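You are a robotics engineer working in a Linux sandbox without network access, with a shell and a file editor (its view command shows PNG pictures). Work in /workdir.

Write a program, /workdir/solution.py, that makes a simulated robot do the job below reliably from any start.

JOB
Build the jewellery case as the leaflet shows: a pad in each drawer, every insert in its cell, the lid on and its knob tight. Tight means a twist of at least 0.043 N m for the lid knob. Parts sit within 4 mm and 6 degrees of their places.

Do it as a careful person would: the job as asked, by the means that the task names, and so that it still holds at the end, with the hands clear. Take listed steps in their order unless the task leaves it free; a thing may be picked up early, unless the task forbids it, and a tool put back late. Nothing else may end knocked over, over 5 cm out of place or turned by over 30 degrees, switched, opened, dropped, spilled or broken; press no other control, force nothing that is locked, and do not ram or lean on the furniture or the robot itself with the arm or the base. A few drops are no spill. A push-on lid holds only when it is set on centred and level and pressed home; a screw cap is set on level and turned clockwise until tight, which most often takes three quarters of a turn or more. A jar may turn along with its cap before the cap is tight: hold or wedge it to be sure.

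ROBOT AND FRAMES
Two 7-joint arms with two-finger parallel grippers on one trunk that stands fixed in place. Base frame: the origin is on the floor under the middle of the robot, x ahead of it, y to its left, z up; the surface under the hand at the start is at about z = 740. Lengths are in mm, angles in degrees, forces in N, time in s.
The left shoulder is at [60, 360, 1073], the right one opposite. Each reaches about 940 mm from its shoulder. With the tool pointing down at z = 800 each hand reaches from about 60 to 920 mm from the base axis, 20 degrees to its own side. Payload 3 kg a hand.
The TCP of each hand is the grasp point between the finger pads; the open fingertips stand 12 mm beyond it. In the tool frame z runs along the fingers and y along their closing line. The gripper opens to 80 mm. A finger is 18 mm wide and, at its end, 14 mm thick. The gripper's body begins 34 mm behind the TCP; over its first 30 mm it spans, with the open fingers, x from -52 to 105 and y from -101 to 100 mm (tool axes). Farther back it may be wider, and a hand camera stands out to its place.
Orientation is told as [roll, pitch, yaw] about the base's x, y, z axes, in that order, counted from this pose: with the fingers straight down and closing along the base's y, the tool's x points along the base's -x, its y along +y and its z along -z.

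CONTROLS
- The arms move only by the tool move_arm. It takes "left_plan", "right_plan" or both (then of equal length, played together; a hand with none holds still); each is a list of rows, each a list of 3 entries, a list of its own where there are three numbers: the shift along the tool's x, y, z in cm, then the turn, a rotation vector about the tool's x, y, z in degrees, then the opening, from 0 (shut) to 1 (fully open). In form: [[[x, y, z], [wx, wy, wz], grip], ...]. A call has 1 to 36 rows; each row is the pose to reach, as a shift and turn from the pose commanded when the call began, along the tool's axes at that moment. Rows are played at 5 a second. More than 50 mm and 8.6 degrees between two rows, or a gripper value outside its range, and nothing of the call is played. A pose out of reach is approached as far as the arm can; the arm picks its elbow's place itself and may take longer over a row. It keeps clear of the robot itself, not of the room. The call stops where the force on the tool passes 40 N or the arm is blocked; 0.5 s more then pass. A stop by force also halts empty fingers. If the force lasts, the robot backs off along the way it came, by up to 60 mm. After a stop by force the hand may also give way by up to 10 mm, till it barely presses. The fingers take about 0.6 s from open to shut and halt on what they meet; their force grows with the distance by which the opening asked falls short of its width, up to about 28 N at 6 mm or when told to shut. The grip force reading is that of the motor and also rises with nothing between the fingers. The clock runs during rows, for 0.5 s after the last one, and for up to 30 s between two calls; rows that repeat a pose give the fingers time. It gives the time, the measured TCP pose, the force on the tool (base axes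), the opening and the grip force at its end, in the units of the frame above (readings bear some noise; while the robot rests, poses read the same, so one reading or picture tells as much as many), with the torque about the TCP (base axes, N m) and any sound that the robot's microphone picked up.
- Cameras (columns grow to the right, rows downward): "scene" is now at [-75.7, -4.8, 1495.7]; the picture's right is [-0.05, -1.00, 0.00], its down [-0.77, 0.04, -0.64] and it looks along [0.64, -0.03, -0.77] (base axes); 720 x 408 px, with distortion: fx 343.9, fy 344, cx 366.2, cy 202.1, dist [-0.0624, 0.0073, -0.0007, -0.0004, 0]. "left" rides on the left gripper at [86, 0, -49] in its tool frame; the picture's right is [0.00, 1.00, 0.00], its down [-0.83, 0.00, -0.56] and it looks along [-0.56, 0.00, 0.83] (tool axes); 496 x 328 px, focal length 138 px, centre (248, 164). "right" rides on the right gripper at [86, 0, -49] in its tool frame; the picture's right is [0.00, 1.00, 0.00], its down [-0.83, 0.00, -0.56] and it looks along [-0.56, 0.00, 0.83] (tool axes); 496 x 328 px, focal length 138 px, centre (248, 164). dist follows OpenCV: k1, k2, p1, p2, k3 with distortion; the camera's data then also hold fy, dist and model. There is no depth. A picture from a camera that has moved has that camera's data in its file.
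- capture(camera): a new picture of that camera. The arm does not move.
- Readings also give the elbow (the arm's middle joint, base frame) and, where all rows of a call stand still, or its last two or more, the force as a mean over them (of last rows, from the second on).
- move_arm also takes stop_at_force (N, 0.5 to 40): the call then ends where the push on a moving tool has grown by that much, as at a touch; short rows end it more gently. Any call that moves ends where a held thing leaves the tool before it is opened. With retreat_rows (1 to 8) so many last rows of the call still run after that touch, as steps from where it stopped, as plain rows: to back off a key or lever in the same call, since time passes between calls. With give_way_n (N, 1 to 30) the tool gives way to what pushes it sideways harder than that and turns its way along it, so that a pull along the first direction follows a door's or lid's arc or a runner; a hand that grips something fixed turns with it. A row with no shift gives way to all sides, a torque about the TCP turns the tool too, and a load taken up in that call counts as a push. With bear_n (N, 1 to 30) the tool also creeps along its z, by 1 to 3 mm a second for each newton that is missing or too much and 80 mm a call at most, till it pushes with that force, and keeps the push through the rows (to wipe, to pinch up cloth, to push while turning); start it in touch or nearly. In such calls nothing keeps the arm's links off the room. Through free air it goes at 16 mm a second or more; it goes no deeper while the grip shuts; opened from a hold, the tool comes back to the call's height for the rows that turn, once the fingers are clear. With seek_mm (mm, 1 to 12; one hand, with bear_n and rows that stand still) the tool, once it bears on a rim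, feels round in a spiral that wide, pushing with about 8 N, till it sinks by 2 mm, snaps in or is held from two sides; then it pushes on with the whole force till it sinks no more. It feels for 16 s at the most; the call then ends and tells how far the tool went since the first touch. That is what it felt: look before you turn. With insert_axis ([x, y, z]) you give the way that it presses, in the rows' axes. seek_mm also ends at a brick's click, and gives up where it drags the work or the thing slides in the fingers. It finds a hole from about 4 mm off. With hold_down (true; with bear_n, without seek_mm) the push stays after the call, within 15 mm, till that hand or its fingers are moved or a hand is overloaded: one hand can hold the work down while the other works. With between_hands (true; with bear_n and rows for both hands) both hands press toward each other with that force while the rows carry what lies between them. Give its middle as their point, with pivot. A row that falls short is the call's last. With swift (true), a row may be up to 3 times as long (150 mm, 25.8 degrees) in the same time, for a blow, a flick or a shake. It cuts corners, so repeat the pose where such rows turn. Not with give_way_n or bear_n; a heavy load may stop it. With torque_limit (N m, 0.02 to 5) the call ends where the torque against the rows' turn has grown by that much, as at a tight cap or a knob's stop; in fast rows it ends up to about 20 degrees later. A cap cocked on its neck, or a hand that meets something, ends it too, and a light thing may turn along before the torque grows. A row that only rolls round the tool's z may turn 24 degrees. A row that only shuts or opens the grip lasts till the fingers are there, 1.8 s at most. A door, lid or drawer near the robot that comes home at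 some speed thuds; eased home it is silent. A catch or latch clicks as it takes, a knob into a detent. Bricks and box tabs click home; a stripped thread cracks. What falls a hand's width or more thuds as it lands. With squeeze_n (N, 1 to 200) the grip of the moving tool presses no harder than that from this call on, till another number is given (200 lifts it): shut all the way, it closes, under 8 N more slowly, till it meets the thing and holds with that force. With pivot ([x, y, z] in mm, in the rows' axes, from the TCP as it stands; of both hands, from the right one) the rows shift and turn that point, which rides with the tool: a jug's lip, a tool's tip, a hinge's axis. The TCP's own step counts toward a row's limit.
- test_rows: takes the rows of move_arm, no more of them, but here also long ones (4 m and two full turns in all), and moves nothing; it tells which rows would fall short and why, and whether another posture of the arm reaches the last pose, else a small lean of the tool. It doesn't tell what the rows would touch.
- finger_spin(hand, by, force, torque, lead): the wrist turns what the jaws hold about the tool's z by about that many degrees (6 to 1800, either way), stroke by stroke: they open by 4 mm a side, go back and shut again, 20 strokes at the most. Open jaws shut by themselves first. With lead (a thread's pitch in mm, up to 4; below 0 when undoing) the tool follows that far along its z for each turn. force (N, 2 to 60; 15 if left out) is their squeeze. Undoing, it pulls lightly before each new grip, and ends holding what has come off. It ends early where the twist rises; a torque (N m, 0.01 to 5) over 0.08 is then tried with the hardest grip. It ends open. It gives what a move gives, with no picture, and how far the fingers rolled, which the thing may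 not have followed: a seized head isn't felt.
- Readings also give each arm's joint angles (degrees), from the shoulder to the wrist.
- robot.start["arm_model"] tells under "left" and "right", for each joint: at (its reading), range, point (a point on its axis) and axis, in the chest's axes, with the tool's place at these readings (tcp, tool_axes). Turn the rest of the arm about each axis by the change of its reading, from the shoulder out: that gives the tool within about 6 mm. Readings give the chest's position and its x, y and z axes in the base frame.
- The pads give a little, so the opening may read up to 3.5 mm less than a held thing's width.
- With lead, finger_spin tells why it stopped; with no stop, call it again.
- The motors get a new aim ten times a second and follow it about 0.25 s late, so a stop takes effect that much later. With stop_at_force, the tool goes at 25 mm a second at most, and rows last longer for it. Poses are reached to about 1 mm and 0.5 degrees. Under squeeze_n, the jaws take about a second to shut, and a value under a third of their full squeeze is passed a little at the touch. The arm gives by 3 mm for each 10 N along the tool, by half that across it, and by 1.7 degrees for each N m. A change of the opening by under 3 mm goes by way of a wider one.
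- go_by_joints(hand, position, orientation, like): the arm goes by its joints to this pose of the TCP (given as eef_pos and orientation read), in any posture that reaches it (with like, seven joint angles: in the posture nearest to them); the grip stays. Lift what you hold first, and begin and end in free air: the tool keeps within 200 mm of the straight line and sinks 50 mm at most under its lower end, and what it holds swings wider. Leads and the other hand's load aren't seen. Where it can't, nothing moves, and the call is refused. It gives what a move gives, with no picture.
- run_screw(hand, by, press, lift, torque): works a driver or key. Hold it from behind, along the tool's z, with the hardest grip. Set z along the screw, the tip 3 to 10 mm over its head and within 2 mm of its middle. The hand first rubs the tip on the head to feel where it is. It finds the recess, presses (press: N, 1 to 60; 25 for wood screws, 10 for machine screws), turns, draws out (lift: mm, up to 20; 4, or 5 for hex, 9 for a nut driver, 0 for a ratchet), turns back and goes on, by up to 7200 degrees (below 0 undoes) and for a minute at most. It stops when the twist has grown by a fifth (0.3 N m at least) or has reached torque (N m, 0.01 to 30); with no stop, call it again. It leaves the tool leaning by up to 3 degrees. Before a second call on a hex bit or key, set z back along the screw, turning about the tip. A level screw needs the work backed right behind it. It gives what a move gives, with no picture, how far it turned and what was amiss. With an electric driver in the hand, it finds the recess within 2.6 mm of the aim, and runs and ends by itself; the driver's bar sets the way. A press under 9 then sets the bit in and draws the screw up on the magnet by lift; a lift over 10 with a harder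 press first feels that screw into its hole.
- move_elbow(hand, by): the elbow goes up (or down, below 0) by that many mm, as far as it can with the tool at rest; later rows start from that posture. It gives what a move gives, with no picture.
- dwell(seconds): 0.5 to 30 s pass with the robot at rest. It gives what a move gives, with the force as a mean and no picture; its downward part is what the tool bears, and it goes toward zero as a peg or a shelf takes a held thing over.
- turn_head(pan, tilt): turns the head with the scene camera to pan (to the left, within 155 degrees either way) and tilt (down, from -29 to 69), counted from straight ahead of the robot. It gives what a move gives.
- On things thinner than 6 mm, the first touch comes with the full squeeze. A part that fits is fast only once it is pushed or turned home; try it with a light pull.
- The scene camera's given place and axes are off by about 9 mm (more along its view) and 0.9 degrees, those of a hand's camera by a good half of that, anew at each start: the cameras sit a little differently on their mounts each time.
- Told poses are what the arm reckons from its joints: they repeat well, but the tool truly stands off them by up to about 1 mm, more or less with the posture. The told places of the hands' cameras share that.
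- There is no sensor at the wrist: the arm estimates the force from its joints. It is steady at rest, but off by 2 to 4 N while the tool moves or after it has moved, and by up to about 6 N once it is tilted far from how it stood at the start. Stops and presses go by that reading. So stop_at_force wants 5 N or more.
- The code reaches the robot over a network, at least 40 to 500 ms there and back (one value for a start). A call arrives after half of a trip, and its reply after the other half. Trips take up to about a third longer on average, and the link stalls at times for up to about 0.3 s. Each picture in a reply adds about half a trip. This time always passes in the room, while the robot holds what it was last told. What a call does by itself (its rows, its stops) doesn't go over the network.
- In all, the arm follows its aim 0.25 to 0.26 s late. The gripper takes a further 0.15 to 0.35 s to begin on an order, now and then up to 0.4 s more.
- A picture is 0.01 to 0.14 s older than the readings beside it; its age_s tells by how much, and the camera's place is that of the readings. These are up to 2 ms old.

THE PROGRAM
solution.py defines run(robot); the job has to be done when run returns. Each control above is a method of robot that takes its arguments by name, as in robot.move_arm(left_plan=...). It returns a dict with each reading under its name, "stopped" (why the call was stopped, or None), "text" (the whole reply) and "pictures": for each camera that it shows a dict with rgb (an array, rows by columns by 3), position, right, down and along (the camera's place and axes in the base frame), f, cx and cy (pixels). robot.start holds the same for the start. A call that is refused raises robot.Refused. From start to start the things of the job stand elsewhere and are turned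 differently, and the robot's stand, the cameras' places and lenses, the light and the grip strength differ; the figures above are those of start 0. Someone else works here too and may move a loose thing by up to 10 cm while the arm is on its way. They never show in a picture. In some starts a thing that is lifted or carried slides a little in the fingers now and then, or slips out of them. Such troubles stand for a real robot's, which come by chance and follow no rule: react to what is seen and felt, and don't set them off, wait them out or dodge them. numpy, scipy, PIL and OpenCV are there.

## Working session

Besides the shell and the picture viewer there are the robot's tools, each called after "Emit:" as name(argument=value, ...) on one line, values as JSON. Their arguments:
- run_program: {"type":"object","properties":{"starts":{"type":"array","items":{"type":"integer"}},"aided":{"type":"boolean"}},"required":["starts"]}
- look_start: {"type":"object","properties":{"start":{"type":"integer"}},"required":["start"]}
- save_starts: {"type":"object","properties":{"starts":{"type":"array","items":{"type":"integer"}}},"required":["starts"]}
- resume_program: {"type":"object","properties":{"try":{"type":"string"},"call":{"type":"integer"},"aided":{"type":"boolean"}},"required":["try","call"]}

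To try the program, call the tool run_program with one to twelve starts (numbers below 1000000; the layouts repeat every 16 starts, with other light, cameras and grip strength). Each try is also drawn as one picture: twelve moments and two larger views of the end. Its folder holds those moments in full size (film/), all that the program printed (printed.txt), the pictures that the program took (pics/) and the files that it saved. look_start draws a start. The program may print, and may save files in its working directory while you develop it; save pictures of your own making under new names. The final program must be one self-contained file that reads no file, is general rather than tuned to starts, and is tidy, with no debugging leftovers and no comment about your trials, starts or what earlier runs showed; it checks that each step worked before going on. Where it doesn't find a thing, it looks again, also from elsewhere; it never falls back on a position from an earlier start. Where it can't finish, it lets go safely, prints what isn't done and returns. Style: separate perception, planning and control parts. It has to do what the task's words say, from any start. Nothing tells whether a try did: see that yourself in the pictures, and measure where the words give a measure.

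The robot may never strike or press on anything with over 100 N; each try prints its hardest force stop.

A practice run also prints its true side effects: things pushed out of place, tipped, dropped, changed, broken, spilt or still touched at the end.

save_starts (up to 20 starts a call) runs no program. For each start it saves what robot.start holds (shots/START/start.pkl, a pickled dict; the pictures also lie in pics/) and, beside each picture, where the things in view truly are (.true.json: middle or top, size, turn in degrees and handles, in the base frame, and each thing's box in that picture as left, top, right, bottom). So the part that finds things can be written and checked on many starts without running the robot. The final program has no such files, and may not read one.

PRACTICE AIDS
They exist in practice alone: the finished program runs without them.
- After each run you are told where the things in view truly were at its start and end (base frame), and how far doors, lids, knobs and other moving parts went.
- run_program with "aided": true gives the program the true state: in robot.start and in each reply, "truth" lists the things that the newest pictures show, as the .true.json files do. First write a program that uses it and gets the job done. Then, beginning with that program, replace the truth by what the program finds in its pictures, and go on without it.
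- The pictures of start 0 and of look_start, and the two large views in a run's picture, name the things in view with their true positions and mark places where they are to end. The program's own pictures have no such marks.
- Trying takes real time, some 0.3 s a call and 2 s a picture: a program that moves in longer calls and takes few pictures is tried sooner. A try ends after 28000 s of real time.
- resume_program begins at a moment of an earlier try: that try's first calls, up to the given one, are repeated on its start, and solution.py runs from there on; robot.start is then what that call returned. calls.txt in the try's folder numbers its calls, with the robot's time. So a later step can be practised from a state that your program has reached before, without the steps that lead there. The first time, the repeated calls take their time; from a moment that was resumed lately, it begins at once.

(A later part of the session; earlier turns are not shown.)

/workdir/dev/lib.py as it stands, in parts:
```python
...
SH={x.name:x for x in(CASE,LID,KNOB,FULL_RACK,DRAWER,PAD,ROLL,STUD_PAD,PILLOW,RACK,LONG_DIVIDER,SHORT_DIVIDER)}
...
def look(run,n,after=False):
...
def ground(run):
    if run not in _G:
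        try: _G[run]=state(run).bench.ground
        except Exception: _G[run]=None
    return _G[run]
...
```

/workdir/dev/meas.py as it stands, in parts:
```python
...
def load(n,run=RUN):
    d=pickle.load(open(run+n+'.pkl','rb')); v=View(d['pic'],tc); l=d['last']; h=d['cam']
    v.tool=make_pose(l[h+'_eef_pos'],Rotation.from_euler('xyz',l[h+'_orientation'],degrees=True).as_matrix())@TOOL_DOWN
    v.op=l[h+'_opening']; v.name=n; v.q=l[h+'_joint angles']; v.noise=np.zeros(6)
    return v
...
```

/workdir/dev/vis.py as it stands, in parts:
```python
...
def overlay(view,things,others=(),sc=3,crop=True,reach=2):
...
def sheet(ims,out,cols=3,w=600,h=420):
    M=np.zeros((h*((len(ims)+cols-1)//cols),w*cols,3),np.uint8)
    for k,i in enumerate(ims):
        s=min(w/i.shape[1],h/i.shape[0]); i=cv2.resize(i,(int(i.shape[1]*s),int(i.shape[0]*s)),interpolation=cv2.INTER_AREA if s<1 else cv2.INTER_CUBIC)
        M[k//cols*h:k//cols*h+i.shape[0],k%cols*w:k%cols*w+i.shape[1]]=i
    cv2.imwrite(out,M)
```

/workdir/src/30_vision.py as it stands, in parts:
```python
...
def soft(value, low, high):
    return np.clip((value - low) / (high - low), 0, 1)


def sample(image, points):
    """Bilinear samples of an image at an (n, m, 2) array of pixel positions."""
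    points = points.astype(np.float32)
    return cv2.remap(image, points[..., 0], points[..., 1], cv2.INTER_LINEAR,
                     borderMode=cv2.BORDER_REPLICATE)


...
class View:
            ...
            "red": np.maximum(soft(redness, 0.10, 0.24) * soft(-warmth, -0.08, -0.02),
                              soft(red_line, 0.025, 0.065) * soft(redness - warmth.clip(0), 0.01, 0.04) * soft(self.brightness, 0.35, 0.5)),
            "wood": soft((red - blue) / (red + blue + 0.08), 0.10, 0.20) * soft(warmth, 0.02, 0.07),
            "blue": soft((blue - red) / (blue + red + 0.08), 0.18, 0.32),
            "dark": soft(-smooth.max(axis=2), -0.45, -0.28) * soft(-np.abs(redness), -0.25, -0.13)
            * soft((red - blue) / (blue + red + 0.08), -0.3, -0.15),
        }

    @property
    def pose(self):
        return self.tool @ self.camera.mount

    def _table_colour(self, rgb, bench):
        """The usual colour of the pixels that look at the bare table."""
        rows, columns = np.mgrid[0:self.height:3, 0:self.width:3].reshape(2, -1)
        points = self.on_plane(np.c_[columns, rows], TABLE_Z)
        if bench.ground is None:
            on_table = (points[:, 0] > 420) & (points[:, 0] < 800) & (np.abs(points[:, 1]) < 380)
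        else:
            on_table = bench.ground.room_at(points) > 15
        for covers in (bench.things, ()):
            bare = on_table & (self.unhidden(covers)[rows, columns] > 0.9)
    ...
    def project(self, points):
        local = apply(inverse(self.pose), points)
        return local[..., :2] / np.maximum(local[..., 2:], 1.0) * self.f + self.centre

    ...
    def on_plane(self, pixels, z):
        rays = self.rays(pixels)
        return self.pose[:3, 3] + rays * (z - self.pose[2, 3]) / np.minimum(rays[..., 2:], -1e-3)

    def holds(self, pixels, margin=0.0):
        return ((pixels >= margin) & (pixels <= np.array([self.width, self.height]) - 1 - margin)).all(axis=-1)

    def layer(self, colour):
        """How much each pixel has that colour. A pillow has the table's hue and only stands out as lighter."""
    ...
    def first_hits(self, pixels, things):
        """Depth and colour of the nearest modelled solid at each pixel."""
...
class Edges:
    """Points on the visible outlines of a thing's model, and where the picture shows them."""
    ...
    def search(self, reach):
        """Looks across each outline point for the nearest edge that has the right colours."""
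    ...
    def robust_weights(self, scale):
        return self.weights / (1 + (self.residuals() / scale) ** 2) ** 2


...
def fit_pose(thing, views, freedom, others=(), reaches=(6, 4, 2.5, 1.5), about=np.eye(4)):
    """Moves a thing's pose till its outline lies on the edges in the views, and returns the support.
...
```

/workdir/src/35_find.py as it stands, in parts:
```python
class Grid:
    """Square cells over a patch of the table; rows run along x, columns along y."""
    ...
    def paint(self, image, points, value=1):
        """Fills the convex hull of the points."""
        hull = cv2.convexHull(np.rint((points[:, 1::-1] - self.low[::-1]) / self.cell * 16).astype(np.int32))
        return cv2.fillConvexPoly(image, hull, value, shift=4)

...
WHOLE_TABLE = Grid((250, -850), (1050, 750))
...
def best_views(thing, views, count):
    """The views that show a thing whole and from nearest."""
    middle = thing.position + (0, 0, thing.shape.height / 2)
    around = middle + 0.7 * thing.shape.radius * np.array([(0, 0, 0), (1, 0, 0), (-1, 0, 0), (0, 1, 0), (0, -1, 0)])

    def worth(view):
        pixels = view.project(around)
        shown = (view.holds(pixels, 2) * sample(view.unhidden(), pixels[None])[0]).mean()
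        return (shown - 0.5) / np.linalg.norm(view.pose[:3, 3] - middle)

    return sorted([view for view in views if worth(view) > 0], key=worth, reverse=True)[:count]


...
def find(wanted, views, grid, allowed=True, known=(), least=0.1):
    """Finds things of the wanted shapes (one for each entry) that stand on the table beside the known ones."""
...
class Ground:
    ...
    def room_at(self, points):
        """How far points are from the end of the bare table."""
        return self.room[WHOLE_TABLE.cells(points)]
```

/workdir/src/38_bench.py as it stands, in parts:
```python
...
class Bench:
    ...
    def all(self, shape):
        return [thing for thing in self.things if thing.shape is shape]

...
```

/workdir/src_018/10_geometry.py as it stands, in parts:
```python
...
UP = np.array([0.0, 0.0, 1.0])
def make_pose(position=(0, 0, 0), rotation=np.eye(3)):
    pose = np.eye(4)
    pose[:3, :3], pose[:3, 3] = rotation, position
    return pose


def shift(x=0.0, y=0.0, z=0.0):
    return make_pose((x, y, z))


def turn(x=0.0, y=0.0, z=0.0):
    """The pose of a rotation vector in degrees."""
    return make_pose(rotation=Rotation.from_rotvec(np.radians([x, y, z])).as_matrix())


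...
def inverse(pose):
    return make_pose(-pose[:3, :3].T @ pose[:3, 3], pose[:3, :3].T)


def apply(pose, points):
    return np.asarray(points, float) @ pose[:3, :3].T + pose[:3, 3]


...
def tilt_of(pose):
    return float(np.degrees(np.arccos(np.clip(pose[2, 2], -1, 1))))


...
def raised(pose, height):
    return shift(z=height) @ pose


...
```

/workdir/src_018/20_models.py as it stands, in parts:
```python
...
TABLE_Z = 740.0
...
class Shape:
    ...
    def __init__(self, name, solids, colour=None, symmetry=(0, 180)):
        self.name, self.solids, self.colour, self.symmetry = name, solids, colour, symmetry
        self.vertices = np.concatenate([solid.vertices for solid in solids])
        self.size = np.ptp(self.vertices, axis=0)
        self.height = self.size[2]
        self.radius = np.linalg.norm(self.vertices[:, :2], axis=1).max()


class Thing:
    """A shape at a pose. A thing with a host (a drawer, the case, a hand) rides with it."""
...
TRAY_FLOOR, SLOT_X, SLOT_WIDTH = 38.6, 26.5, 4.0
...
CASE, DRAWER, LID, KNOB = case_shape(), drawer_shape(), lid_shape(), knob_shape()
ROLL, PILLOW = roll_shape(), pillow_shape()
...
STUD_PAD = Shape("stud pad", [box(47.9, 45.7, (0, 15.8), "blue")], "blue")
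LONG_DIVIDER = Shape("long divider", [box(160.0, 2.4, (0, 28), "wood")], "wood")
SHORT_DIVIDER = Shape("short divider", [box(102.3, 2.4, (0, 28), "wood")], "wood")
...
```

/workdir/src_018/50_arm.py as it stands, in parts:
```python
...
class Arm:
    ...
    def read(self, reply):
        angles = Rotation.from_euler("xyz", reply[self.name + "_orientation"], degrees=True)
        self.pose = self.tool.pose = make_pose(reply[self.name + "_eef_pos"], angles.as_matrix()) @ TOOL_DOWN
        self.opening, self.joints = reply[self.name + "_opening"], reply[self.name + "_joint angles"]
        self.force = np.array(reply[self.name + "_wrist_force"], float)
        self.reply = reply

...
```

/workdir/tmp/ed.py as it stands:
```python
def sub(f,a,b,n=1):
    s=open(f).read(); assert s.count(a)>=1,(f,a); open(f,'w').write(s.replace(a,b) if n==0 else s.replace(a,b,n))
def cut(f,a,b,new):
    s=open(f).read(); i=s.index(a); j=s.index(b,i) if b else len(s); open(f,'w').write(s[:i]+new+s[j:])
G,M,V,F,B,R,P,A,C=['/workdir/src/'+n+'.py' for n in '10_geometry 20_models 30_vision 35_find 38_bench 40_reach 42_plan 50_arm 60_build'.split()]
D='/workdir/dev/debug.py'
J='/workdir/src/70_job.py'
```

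View /workdir/tmp/o.png

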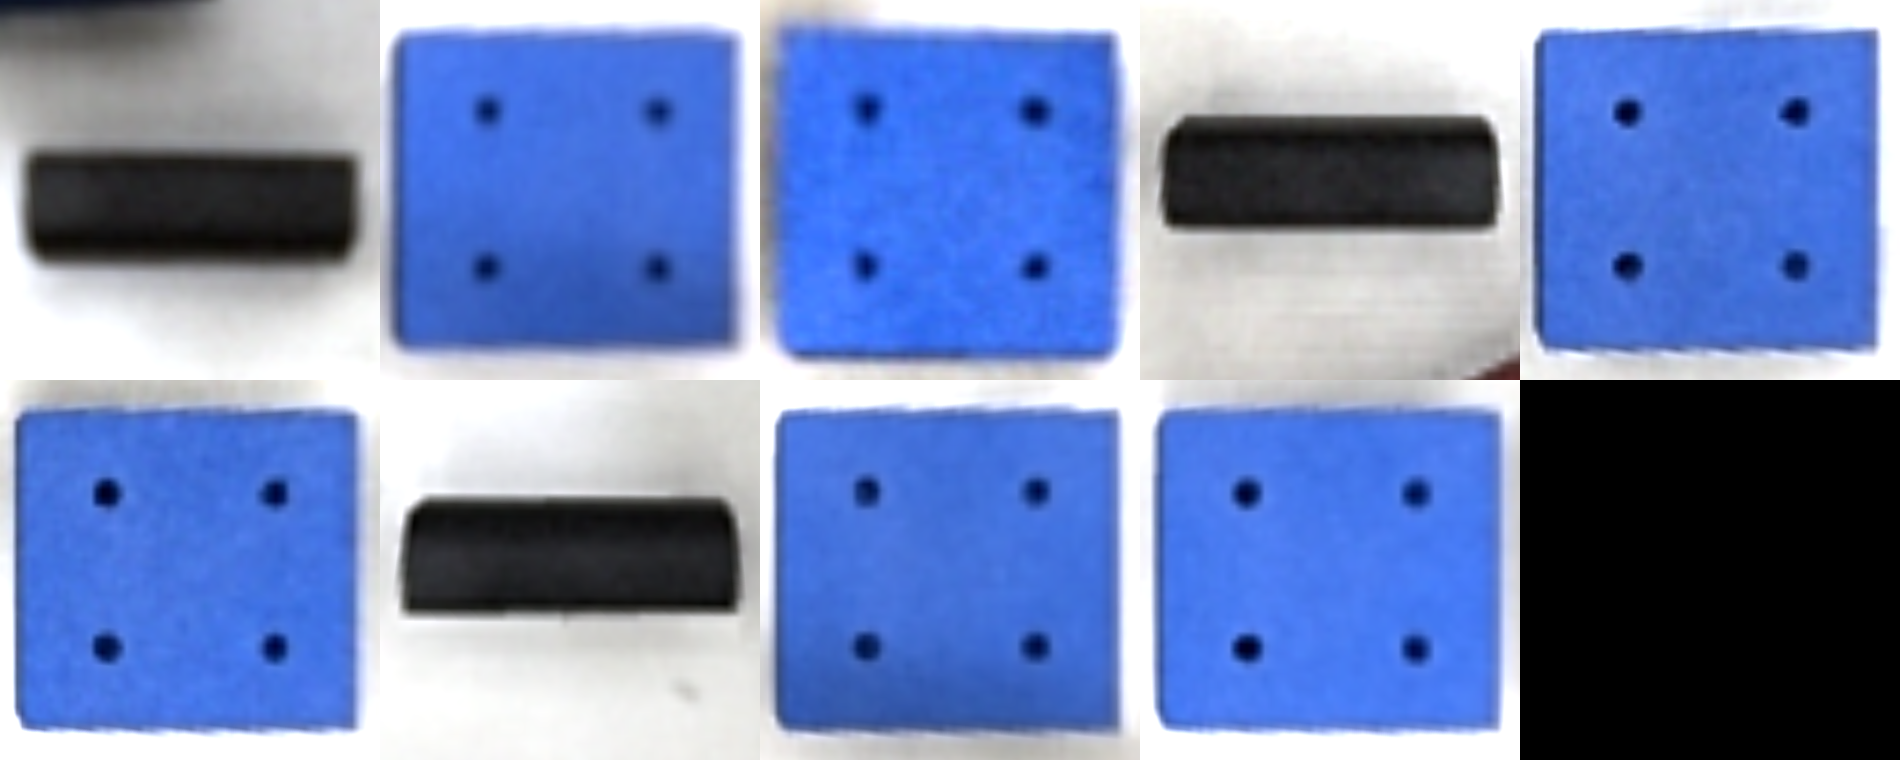

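```bash
cd /workdir && cat > src/36_fallen.py <<'E'


def relief(things, grid, floor):
    """The height of the things' solids over each cell of the grid, on top of a floor."""
    heights = np.zeros(grid.x.shape, np.float32)
    for corners in sorted((apply(thing.pose, solid.vertices) for thing in things for solid in thing.shape.solids),
                          key=lambda corners: corners[:, 2].max()):
        grid.paint(heights, corners, float(corners[:, 2].max()))
    return np.maximum(heights, floor)


class Hull:
    """The space over a patch of the table, with how much the views agree that something new of one colour fills each cell."""

    def __init__(self, colour, views, grid, known, ground):
        self.low, self.cell = np.r_[grid.low, TABLE_Z - 2 * grid.cell], grid.cell
        levels = np.arange(self.low[2], TABLE_Z + 115, grid.cell)
        points = np.stack(np.broadcast_arrays(grid.x[..., None], grid.y[..., None], levels), axis=-1)
        flat, total, seen = points.reshape(len(points), -1, 3), 0.0, 0.0
        for view in views:
            evidence, known_depth = self._evidence(colour, view, known, ground)
            pixels = view.project(flat)
            weight = view.holds(pixels, 1) * (view.depth(flat) < sample(known_depth, pixels))
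            total, seen = total + weight * sample(evidence, pixels), seen + weight
        self.fill = (total / np.maximum(seen, 0.7 * len(views))).reshape(points.shape[:3]).astype(np.float32)
        floor = ground.heights[WHOLE_TABLE.cells(points[:, :, 0])]
        self.fill[levels < cv2.erode(relief(known, grid, floor), np.ones((2, 2), np.uint8))[..., None] - grid.cell] = -1

    @staticmethod
    def _evidence(colour, view, known, ground):
        """For each pixel: what speaks for or against the new thing, and how far the known things leave the sight free."""
        rows, columns = np.mgrid[0:view.height:2, 0:view.width:2] + 0.5
        pixels = np.c_[columns.ravel(), rows.ravel()]
        depth, colours = view.first_hits(pixels, known + view.hand)
        unclear = (colours == colour) | (colours == "hand")
        afield = (colours == "table") & (ground.room_at(view.on_plane(pixels, TABLE_Z)) < 1)

        def image(values):
            return cv2.resize(values.reshape(rows.shape).astype(np.float32), (view.width, view.height), interpolation=cv2.INTER_NEAREST)

        shown = soft(view.layer(colour), 0.3, 0.5) if colour == "pillow" else view.layer(colour)
        evidence = np.minimum(2.5 * shown - 1.5, 1 - 0.8 * image(afield))
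        return evidence.astype(np.float32), image(depth.clip(0, 2000)) * (1 - cv2.dilate(image(unclear), np.ones((5, 5), np.uint8)))

    def lumps(self, count):
        """The cells of the largest filled lumps, as points."""
        labels, _ = ndimage.label(self.fill > 0.35)
        sizes = np.bincount(labels.ravel())[1:]
        return [np.argwhere(labels == label + 1) * self.cell + self.low for label in np.argsort(-sizes)[:count] if sizes[label] > 15]

    def poses(self, shape, lump, count):
        """Distinct poses near a lump at which the shape lies best within the filled space; found by random steps uphill."""
        random = np.random.default_rng(0)
        solids = [solid.vertices for solid in shape.solids if solid.colour == shape.colour]
        body = np.array([random.dirichlet((1, 1)) @ random.choice(solids[k % len(solids)], 2) for k in range(96)]) - shape.middle
        swarm = 1600 if shape.radius > 45 else 700
        leans = Rotation.from_rotvec(np.radians(18) * random.normal(size=(swarm, 3))) * Rotation.from_euler("z", random.uniform(0, 7, (swarm, 1)))
        turns = leans if shape in (LID, DRAWER) else Rotation.random(swarm, random_state=random)
        centres = random.choice(lump, swarm) - turns.apply(random.choice(body, swarm))

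        def scores(fill, turns, centres):
            cells = (body @ turns.as_matrix().transpose(0, 2, 1) + centres[:, None] - self.low) / self.cell
            return ndimage.map_coordinates(fill, cells.reshape(-1, 3).T, order=1, cval=-1).reshape(cells.shape[:2]).mean(axis=1)

        for blur, step in ((3, 7), (1.5, 3.5), (0.7, 1.8), (0.4, 0.9)):
            fill = ndimage.gaussian_filter(self.fill, blur)
            best = scores(fill, turns, centres)
            for _ in range(24):
                twists = Rotation.from_rotvec(0.7 * step / np.sqrt(body.var(axis=0).sum() - body.var(axis=0)) * random.normal(size=centres.shape) / 2)
                trial = turns * twists, centres + step / 2 * random.normal(size=centres.shape)
                score = scores(fill, *trial)
                better = (score > best)[:, None]
                turns = Rotation.from_quat(np.where(better, trial[0].as_quat(), turns.as_quat()))
                centres, best = np.where(better, trial[1], centres), np.maximum(score, best)
            order = np.argsort(-best)[:len(best) // 2]
            turns, centres = turns[order], centres[order]
        found = []
        for centre, axes in zip(centres, turns.as_matrix()):
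            pose = make_pose(centre, axes) @ shift(*-shape.middle)
            if len(found) < count and all(mismatch(shape, pose, other) > 4 for other in found):
                found.append(pose)
        return found


def mismatch(shape, first, second):
    """How far apart the outlines of a shape at two poses lie."""
    directions = Rotation.create_group("I").apply(UP)
    reaches = [(apply(pose, shape.vertices) @ directions.T).max(axis=0) for pose in (first, second)]
    return np.abs(reaches[0] - reaches[1]).max()


def turned_about_middle(thing, x=0.0, y=0.0, z=0.0):
    return thing.pose @ shift(*thing.shape.middle) @ turn(x, y, z) @ shift(*-thing.shape.middle)


def on_table(shape, pose):
    """The pose, let down or lifted till the shape just touches the table."""
    return raised(pose, TABLE_Z - apply(pose, shape.vertices)[:, 2].min())


def levelled(thing):
    """The nearest pose at which one of a thing's axes is plumb."""
    axis = np.abs(thing.pose[2, :3]).argmax()
    plumb = thing.pose[:3, axis] * np.sign(thing.pose[2, axis])
    centre = shift(*thing.centre)
    return centre @ make_pose(rotation=Rotation.align_vectors([UP], [plumb])[0].as_matrix()) @ inverse(centre) @ thing.pose


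def fit_fallen(shape, pose, views, known, lying):
    """Fits a shape to the edges, freely or lying on the table. Returns the evidence for it, its support and the thing."""
    thing = Thing(shape, pose)
    if lying:
        thing.pose = on_table(shape, levelled(thing))
    chosen, freedom = best_views(thing, views, 3), np.array((6, 6, 0, 0, 0, 12) if lying else (6, 6, 6, 12, 12, 12), float)
    if not chosen:
        return -np.inf, 0.0, thing
    share = fit_pose(thing, chosen, freedom, known, (4, 2.5, 1.5), inverse(thing.pose) @ shift(*thing.centre))
    weights = np.concatenate([Edges(view, thing, known).search(2).robust_weights(1.2) for view in chosen])
    sunk = max(0.0, TABLE_Z - 2 - apply(thing.pose, shape.vertices)[:, 2].min())
    return (weights - 0.25).sum() * (1 + 0.12 * lying) / (1 + sunk / 5), share, thing


LOOK_ALIKES = {ROLL: [(90, 0, 0), (180, 0, 0), (270, 0, 0)], STUD_PAD: [(0, 0, 90)], PILLOW: [(0, 0, 90)], KNOB: [(180, 0, 0)],
               DRAWER: [(0, 0, 180)]}
MARKS = {STUD_PAD: [(x, y, STUD_PAD.height) for x in (-12, 12) for y in (-11, 11)],
         LONG_DIVIDER: [(x, 0, z) for x in (-SLOT_X, SLOT_X) for z in (19, 23)], SHORT_DIVIDER: [(0, 0, z) for z in (5, 7, 9)]}


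def marks_shown(shape, pose, views):
    """How plainly the views show the holes or notches of a shape at that pose."""
    marks, offsets = np.array(MARKS[shape]), np.arange(-7, 7.1, 0.5)
    contrasts, weights = [0.2], [0.1]
    for view in views:
        eye = apply(inverse(pose), view.pose[:3, 3]) - marks.mean(axis=0)
        colours = sample(view.image, view.project(apply(pose, marks[:, None] + offsets[:, None] * (1, 0, 0))))
        around = np.median(colours, axis=1, keepdims=True)
        contrast = np.linalg.norm(colours - around, axis=2) / np.linalg.norm(around, axis=2)
        contrasts.append(np.median(contrast[:, np.abs(offsets) < 3].max(axis=1)))
        weights.append(soft((eye[2] if shape is STUD_PAD else abs(eye[1])) / np.linalg.norm(eye), 0.3, 0.6) * (120 / np.linalg.norm(eye)) ** 2)
    return np.average(contrasts, weights=weights)


def find_fallen(shape, views, grid, known, ground, guesses=()):
    """Finds a thing that may lie any way up, on the table or on the known things. None if the views don't show it."""
    allowed = ground.room_at(np.dstack([grid.x, grid.y])) > 5
    trials = [fit_fallen(shape, thing.pose, views, known, True) for thing in find([shape], views, grid, allowed, known)]
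    if shape is not CASE:
        hull = Hull(shape.colour, views, grid, known, ground)
        guesses = [*guesses, *(pose for lump in hull.lumps(3) for pose in hull.poses(shape, lump, 3))]
        trials += [fit_fallen(shape, pose, views, known, False) for pose in guesses]
    for _, _, thing in sorted(trials, key=lambda trial: -trial[0])[:2]:
        low = apply(levelled(thing), shape.vertices)[:, 2].min() < TABLE_Z + 5
        poses = [thing.pose] + [turned_about_middle(thing, *angles) for angles in LOOK_ALIKES.get(shape, ())]
        trials += [fit_fallen(shape, pose, views, known, lying) for pose in poses for lying in {False, low}]
    evidence, share, thing = max(trials, key=lambda trial: trial[0], default=(0, 0, None))
    note("fallen", evidence, share, thing and (thing.centre, tilt_of(thing.pose)))
    if evidence <= 0 or share < 0.3:
        return None
    poses = [thing.pose, turned_about_middle(thing, 180)]
    if shape in MARKS:
        thing.pose = max(poses, key=lambda pose: marks_shown(shape, pose, best_views(thing, views, 3)))
    elif shape not in (ROLL, KNOB):
        thing.pose = min(poses, key=tilt_of)
    return thing
E
python - <<'E'
exec(open('/workdir/tmp/ed.py').read())
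sub(M,"        self.height = self.size[2]\n","        self.height, self.middle = self.size[2], np.array([0, 0, self.size[2] / 2])\n")
sub(M,'''    @property
    def carried(self):''','''    @property
    def centre(self):
        return apply(self.pose, self.shape.middle)

    @property
    def carried(self):''')
sub(F,'''    middle = thing.position + (0, 0, thing.shape.height / 2)
    around = middle + 0.7''','''    middle = thing.centre
    around = middle + 0.7''')
E
cat > tmp/ff.py <<'E'
exec(open('/workdir/dev/lib.py').read())
cases=sorted(glob.glob('/workdir/runs/'+(sys.argv[1])+'/drop*.pkl'))
if len(sys.argv)>2: cases=[c for c in cases if any(k in c for k in sys.argv[2:])]
last=[None]
def note(*a): last[0]=a
ims=[]
for f in cases:
    run=f.split('/')[-2]; d=pickle.load(open(f,'rb')); sh=SH[d['shape']]; a,b=d['looks']
    L=[look(run,n) for n in range(a,b)]; vs=[v for v,_ in L]; known=L[0][1]; g=ground(run); t0=time.time()
    r=160+sh.radius; th=find_fallen(sh,vs[:3],Grid(d['spot'][:2]-r,d['spot'][:2]+r),known,g); s1=last[0]; t1=time.time()-t0
    tr=d['truth']
    def desc(s,th): return 'None %.0f %.2f'%(s[1],s[2]) if th is None else 'ev %.0f sup %.2f err %s tilt %.0f'%(s[1],s[2],np.round(th.centre-(tr['centre'] if tr else 0)).astype(int).tolist(),tilt_of(th.pose))
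    out=f"{run[-2:]}:{a} {sh.name} true {tr and (tr['tilt'],tr['centre'][2]-740)} | {desc(s1,th)} {t1:.0f}s"
    if len(vs)>3:
        c=np.array(tr['centre'][:2]); r=sh.radius+25
        th2=find_fallen(sh,vs[1:],Grid(c-r,c+r),known,g,[th.pose] if th else []); out+=' | '+desc(last[0],th2); th=th2 or th
    print(out,flush=True)
    if th is not None: ims.append(overlay(vs[-1],[th],known,4,True))
sheet(ims,'/workdir/tmp/o.png',8,240,200)
E
(python tmp/ff.py '019_start1*' > tmp/f1.txt 2>&1 & python tmp/ff.py '019_start2[12]' > tmp/f2.txt 2>&1; wait); cat tmp/f1.txt tmp/f2.txt
```

```text
16:53 ring roll true (0, 8.0) | ev 59 sup 1.00 err [-1, -1, 0] tilt 0 3s | ev 79 sup 1.00 err [0, 0, 0] tilt 0
16:60 ring roll true (0, 47.0) | ev 20 sup 0.48 err [-1, 0, 13] tilt 108 3s | ev 24 sup 0.60 err [1, -3, 12] tilt 30
16:68 ring roll true (0, 8.0) | ev 46 sup 1.00 err [1, -2, -1] tilt 1 2s | ev 71 sup 1.00 err [0, -1, 0] tilt 0
16:75 stud pad true (180, 8.0) | ev 92 sup 0.97 err [0, -1, 0] tilt 180 2s | ev 81 sup 1.00 err [0, -1, 0] tilt 180
16:85 watch pillow true (0, 13.0) | ev 39 sup 0.93 err [2, 0, 0] tilt 0 3s | ev 59 sup 0.82 err [2, 0, 0] tilt 0
16:95 lid true None | ev 435 sup 1.00 err [688, -345, 751] tilt 0 4s
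16:101 knob true None | ev 24 sup 0.95 err [650, -359, 751] tilt 0 2s
18:23 stud pad true (0, 8.0) | ev 63 sup 0.97 err [0, 0, 0] tilt 0 2s | ev 116 sup 0.99 err [0, 0, 0] tilt 0
18:42 long divider true (90, 1.0) | None 23 0.25 4s | ev 90 sup 0.47 err [0, 1, 5] tilt 61
18:49 short divider true (90, 1.0) | None 19 0.27 5s | None -14 0.05
18:56 short divider true (88, 3.0) | ev 22 sup 0.75 err [45, -51, 11] tilt 0 4s | None 33 0.21
18:63 ring roll true (0, 47.0) | ev 21 sup 0.77 err [-3, 1, 7] tilt 35 2s | ev 21 sup 0.62 err [-1, 0, -1] tilt 103
18:70 ring roll true (0, 8.0) | ev 39 sup 1.00 err [0, 0, 0] tilt 3 2s | ev 79 sup 1.00 err [0, 0, -1] tilt 4
18:78 ring roll true (0, 47.0) | ev 30 sup 0.73 err [27, -60, 9] tilt 26 3s | ev 82 sup 1.00 err [28, -61, 1] tilt 84
18:86 stud pad true (0, 8.0) | None -8 0.13 1s | None 0 0.00
21:12 ring roll true (0, 8.0) | ev 57 sup 1.00 err [1, 0, 0] tilt 0 2s | ev 85 sup 0.99 err [0, 0, 0] tilt 0
21:53 ring roll true (0, 8.0) | ev 52 sup 1.00 err [0, 0, 0] tilt 0 3s | ev 61 sup 1.00 err [0, 0, 0] tilt 6
21:59 ring roll true (0, 8.0) | ev 46 sup 1.00 err [0, -1, 0] tilt 180 3s | ev 69 sup 1.00 err [1, 0, 0] tilt 0
22:50 ring roll true (90, 8.0) | ev 51 sup 1.00 err [0, 1, -1] tilt 90 3s | ev 41 sup 0.75 err [-1, 2, -1] tilt 90
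22:58 ring roll true (0, 8.0) | ev 43 sup 1.00 err [0, 0, 0] tilt 0 3s | ev 50 sup 0.94 err [-1, 0, -2] tilt 3
22:68 ring roll true (64, 16.0) | ev 22 sup 0.89 err [2, -1, -8] tilt 0 3s | ev 41 sup 0.80 err [-2, 0, 0] tilt 78
22:75 stud pad true None | ev 83 sup 1.00 err [578, -29, 748] tilt 0 2s
22:80 stud pad true (0, 8.0) | ev 74 sup 0.98 err [-1, -1, 0] tilt 0 3s | ev 76 sup 0.98 err [0, 0, 0] tilt 0
22:87 watch pillow true (90, 23.0) | None 2 0.19 3s | None -12 0.13
22:97 watch pillow true (90, 23.0) | ev 24 sup 0.69 err [-84, -33, 10] tilt 55 3s | ev 9 sup 0.42 err [-83, -34, 9] tilt 55
22:104 lid true None | ev 365 sup 0.92 err [537, -67, 794] tilt 23 6s
```

```bash
cd /workdir && wc -l src/*.py dev/*.py && cat mk.sh && cat src/10_geometry.py src/20_models.py
```

```text
   135 src/10_geometry.py
   134 src/20_models.py
   269 src/30_vision.py
   259 src/35_find.py
   164 src/36_fallen.py
   102 src/38_bench.py
    57 src/40_reach.py
   459 src/42_plan.py
   146 src/50_arm.py
   176 src/60_build.py
   271 src/70_job.py
    56 dev/base.py
    35 dev/data.py
    87 dev/debug.py
    21 dev/e1.py
    40 dev/e2.py
    18 dev/e3.py
    20 dev/e4.py
    18 dev/e5.py
    19 dev/force.py
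    61 dev/lib.py
    47 dev/m0.py
    76 dev/meas.py
    22 dev/vis.py
    26 dev/x1.py
    13 dev/x2.py
  2731 total
#!/bin/bash
cd /workdir; cat src/*.py dev/debug.py $@ > solution.py; python -c "
import py_compile;py_compile.compile('solution.py',doraise=True)"; date
"""Builds the jewellery case of the leaflet with two arms and their hand cameras.

The file has five parts: geometry, the models of the parts, perception (finding and measuring
things in pictures), planning (grasps, free places, reach) and control (moves and the job's steps).
Lengths are in mm. A pose is a 4 x 4 matrix; a part's origin is the middle of its underside.
"""
import collections
import itertools

import cv2
import numpy as np
from scipy import ndimage
from scipy.spatial import ConvexHull
from scipy.spatial.transform import Rotation

# ======================================================================================== geometry

TOOL_DOWN = np.diag([-1.0, 1.0, -1.0, 1.0])
UP = np.array([0.0, 0.0, 1.0])


def make_pose(position=(0, 0, 0), rotation=np.eye(3)):
    pose = np.eye(4)
    pose[:3, :3], pose[:3, 3] = rotation, position
    return pose


def shift(x=0.0, y=0.0, z=0.0):
    return make_pose((x, y, z))


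def turn(x=0.0, y=0.0, z=0.0):
    """The pose of a rotation vector in degrees."""
    return make_pose(rotation=Rotation.from_rotvec(np.radians([x, y, z])).as_matrix())


def standing(x, y, z, yaw):
    return shift(x, y, z) @ turn(z=yaw)


def inverse(pose):
    return make_pose(-pose[:3, :3].T @ pose[:3, 3], pose[:3, :3].T)


def apply(pose, points):
    return np.asarray(points, float) @ pose[:3, :3].T + pose[:3, 3]


def to_vector(pose):
    """Shift (mm) and rotation vector (degrees) of a pose, as six numbers."""
    return np.r_[pose[:3, 3], np.degrees(Rotation.from_matrix(pose[:3, :3]).as_rotvec())]


def from_vector(vector):
    return shift(*vector[:3]) @ turn(*vector[3:])


def yaw_of(pose):
    return float(np.degrees(np.arctan2(pose[1, 0], pose[0, 0])))


def tilt_of(pose):
    return float(np.degrees(np.arccos(np.clip(pose[2, 2], -1, 1))))


def wrap(angle, period=360.0):
    return (angle + period / 2) % period - period / 2


def gap(a, b):
    """Distance (mm) and angle (degrees) between two poses."""
    step = to_vector(inverse(a) @ b)
    return float(np.linalg.norm(step[:3])), float(np.linalg.norm(step[3:]))


def close(a, b, distance, angle):
    return bool(np.all(np.less(gap(a, b), (distance, angle))))


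def between(a, b, share):
    return a @ from_vector(to_vector(inverse(a) @ b) * share)


def raised(pose, height):
    return shift(z=height) @ pose


class Solid:
    """A convex body of one colour."""

    def __init__(self, vertices, colour):
        self.vertices, self.colour = np.asarray(vertices, float), colour
        self.planes = np.unique(ConvexHull(self.vertices).equations.round(6), axis=0)

    def depths(self, origin, rays):
        """How far along each ray the body begins; infinite where the ray misses it."""
        rate = rays @ self.planes[:, :3].T
        rate[np.abs(rate) < 1e-12] = 1e-12
        reach = -(self.planes[:, :3] @ origin + self.planes[:, 3]) / rate
        enter = np.where(rate < 0, reach, -np.inf).max(axis=1)
        leave = np.where(rate > 0, reach, np.inf).min(axis=1)
        return np.where((enter <= leave) & (enter > 0), enter, np.inf)


def span(extent):
    return (-extent / 2, extent / 2) if np.isscalar(extent) else extent


def box(x, y, z, colour):
    """A box; each extent is a pair of bounds or a width about zero."""
    return Solid(list(itertools.product(span(x), span(y), span(z))), colour)


def turned_body(profile, colour, sides=24):
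    """A body of revolution about z from (radius, z) pairs."""
    angles = np.linspace(0, 2 * np.pi, sides, endpoint=False)
    return Solid([(r * np.cos(a), r * np.sin(a), z) for r, z in profile for a in angles], colour)


def frame(outer, inner, z, colour):
    """Four walls between an outer and an inner rectangle."""
    (ox, oy), (ix, iy) = outer, inner
    return ([box(ox, sorted((s * iy / 2, s * oy / 2)), z, colour) for s in (-1, 1)]
            + [box(sorted((s * ix / 2, s * ox / 2)), iy, z, colour) for s in (-1, 1)])



def tool_pose(position, yaw, pitch=0.0):
    """The tool pointing down and turned by yaw; a positive pitch lifts the camera's side."""
    return make_pose(position) @ turn(z=yaw) @ turn(y=pitch) @ TOOL_DOWN


def tool_yaw(pose):
    axes = pose @ TOOL_DOWN
    return float(np.degrees(np.arctan2(axes[1, 0] - axes[0, 1], axes[0, 0] + axes[1, 1])))

# ========================================================================================== models

TABLE_Z = 740.0
TIP = 12.0              # the fingertips stand this far beyond the TCP
FULL_OPENING = 80.0


class Shape:
    """A kind of part: its solids, its main colour and the turns about z that leave it the same."""

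    def __init__(self, name, solids, colour=None, symmetry=(0, 180)):
        self.name, self.solids, self.colour, self.symmetry = name, solids, colour, symmetry
        self.vertices = np.concatenate([solid.vertices for solid in solids])
        self.size = np.ptp(self.vertices, axis=0)
        self.height, self.middle = self.size[2], np.array([0, 0, self.size[2] / 2])
        self.radius = np.linalg.norm(self.vertices[:, :2], axis=1).max()


class Thing:
    """A shape at a pose. A thing with a host (a drawer, the case, a hand) rides with it."""

    def __init__(self, shape, pose, host=None):
        self.shape, self.host, self.seat = shape, host, pose

    @property
    def pose(self):
        return self.seat if self.host is None else self.host.pose @ self.seat

    @pose.setter
    def pose(self, pose):
        self.seat = pose if self.host is None else inverse(self.host.pose) @ pose

    @property
    def position(self):
        return self.pose[:3, 3]

    @property
    def centre(self):
        return apply(self.pose, self.shape.middle)

    @property
    def carried(self):
        return self.host is not None and (self.host.shape.name == "hand" or self.host.carried)

    def ride(self, host):
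        pose = self.pose
        self.host = host
        self.pose = pose

    def rides(self, other):
        return self.host is not None and (self.host is other or self.host.rides(other))


CASE_SIZE = np.array([167.8, 109.8, 68.6])
TRAY_SIZE = CASE_SIZE[:2] - 12.0
TRAY_FLOOR, SLOT_X, SLOT_WIDTH = 38.6, 26.5, 4.0
BAY_FLOOR, BAY_PITCH = 3.0, 55.0
DRAWER_SIZE, DRAWER_FLOOR = np.array([50.4, 105.8, 28.8]), 2.0
LID_TOP, STUD_TOP, LID_SKIRT = 12.6, 21.5, 9.6
KNOB_HOME, THREAD_PITCH, THREAD_LENGTH = 13.0, 0.8, 3.1


def case_shape():
    length, width, height = CASE_SIZE
    x, y, lining = length / 2 - 3, width / 2 - 3, (TRAY_FLOOR, height - 0.9)
    solids = frame((length, width), (2 * x, 2 * y), (0, height), "red") + [box(2 * x, 2 * y, (0, TRAY_FLOOR), "cream")]
    near, far = SLOT_X - SLOT_WIDTH / 2, SLOT_X + SLOT_WIDTH / 2
    for side in (-1, 1):
        for piece in ((-x, -far), (-near, near), (far, x)):
            solids.append(box(piece, sorted((side * y, side * (y - 3))), lining, "cream"))
        for piece in ((3 - y, -SLOT_WIDTH / 2), (SLOT_WIDTH / 2, y - 3)):
            solids.append(box(sorted((side * x, side * (x - 3))), piece, lining, "cream"))
    return Shape("case", solids, "red", (0,))


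def drawer_shape():
    width, length, height = DRAWER_SIZE
    inner = (width - 3.5, length - 3.5)
    solids = frame((width, length), inner, (0, height), "red") + [box(*inner, (0, DRAWER_FLOOR), "grey")]
    solids += frame(inner, (inner[0] - 0.4, inner[1] - 0.4), (DRAWER_FLOOR, 16), "grey")
    for profile in ([(3, 0), (3, 6.8)], [(5.9, 6.8), (5.9, 10.7)]):
        handle = turned_body(profile, "wood", 16).vertices
        solids.append(Solid(apply(shift(0, -length / 2, 14.7) @ turn(x=90), handle), "wood"))
    return Shape("drawer", solids, "red", (0,))


def lid_shape():
    solids = frame((174, 117), (153.4, 96.4), (LID_TOP - 3, LID_TOP), "red")
    solids += frame((174, 117), (169, 112), (0, LID_TOP - 3), "red")
    solids += [turned_body([(7.6, 12.4), (7.6, 13.0)], "wood"),
               turned_body([(2.5, 13.0), (2.5, STUD_TOP - 2), (0.7, STUD_TOP)], "wood", 12)]
    return Shape("lid", solids, "red")


def knob_shape():
    solids = [turned_body([(6.9, 0), (6.9, 10.9)], "wood"),
              turned_body([(10.6, 10.9), (11.6, 11.9), (11.6, 21.9), (10.6, 22.9)], "wood")]
    return Shape("knob", solids, "wood", (0, 90, 180, 270))


def roll_shape():
    arc = [(7.25 * np.cos(a), 12.2 + 4.5 * np.sin(a)) for a in np.linspace(0, np.pi, 9)]
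    section = [(-7.25, 0), (7.25, 0)] + arc
    return Shape("ring roll", [Solid([(x, y, z) for x in span(48.1) for y, z in section], "dark")], "dark")


def pillow_shape():
    size, radius = np.array([48.6, 46.3, 25.8]), 7.3
    angles = np.linspace(0, np.pi / 2, 4)
    corner = np.array([(np.cos(e) * np.cos(a), np.cos(e) * np.sin(a), np.sin(e)) for e in angles for a in angles])
    vertices = np.concatenate([(size / 2 - radius + radius * corner) * signs
                               for signs in itertools.product((-1, 1), repeat=3)])
    return Shape("watch pillow", [Solid(np.unique(vertices.round(4), axis=0) + (0, 0, size[2] / 2), "pillow")], "pillow")


def hand_shape(opening):
    """The fingers and the gripper's body, a little larger than they are, in the tool frame."""
    outline = [(11, -2, 15), (11, 16, 15), (13, -2, -10), (13, 20, -10), (14, -2, -40), (14, 30, -40)]
    fingers = [Solid([(sign * x, side * (opening / 2 + y), z) for sign in (-1, 1) for x, y, z in outline], "hand")
               for side in (-1, 1)]
    return Shape("hand", fingers + [box((-52, 24), 210, (-100, -31), "hand")])


CASE, DRAWER, LID, KNOB = case_shape(), drawer_shape(), lid_shape(), knob_shape()
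ROLL, PILLOW = roll_shape(), pillow_shape()
PAD = Shape("drawer pad", [box(45.0, 100.4, (0, 15.7), "dark")], "dark")
STUD_PAD = Shape("stud pad", [box(47.9, 45.7, (0, 15.8), "blue")], "blue")
LONG_DIVIDER = Shape("long divider", [box(160.0, 2.4, (0, 28), "wood")], "wood")
SHORT_DIVIDER = Shape("short divider", [box(102.3, 2.4, (0, 28), "wood")], "wood")
RACK = Shape("rack", [box(84.4, 94.7, (0, 15), "wood")], "wood", (0,))
RACK_SEATS = [(LONG_DIVIDER, shift(0, 32, 5)), (SHORT_DIVIDER, shift(0, 0, 5)), (SHORT_DIVIDER, shift(0, -32, 5))]
FULL_RACK = Shape("full rack", RACK.solids + [Solid(apply(seat, shape.vertices), "wood") for shape, seat in RACK_SEATS],
                  "wood", (0,))
```

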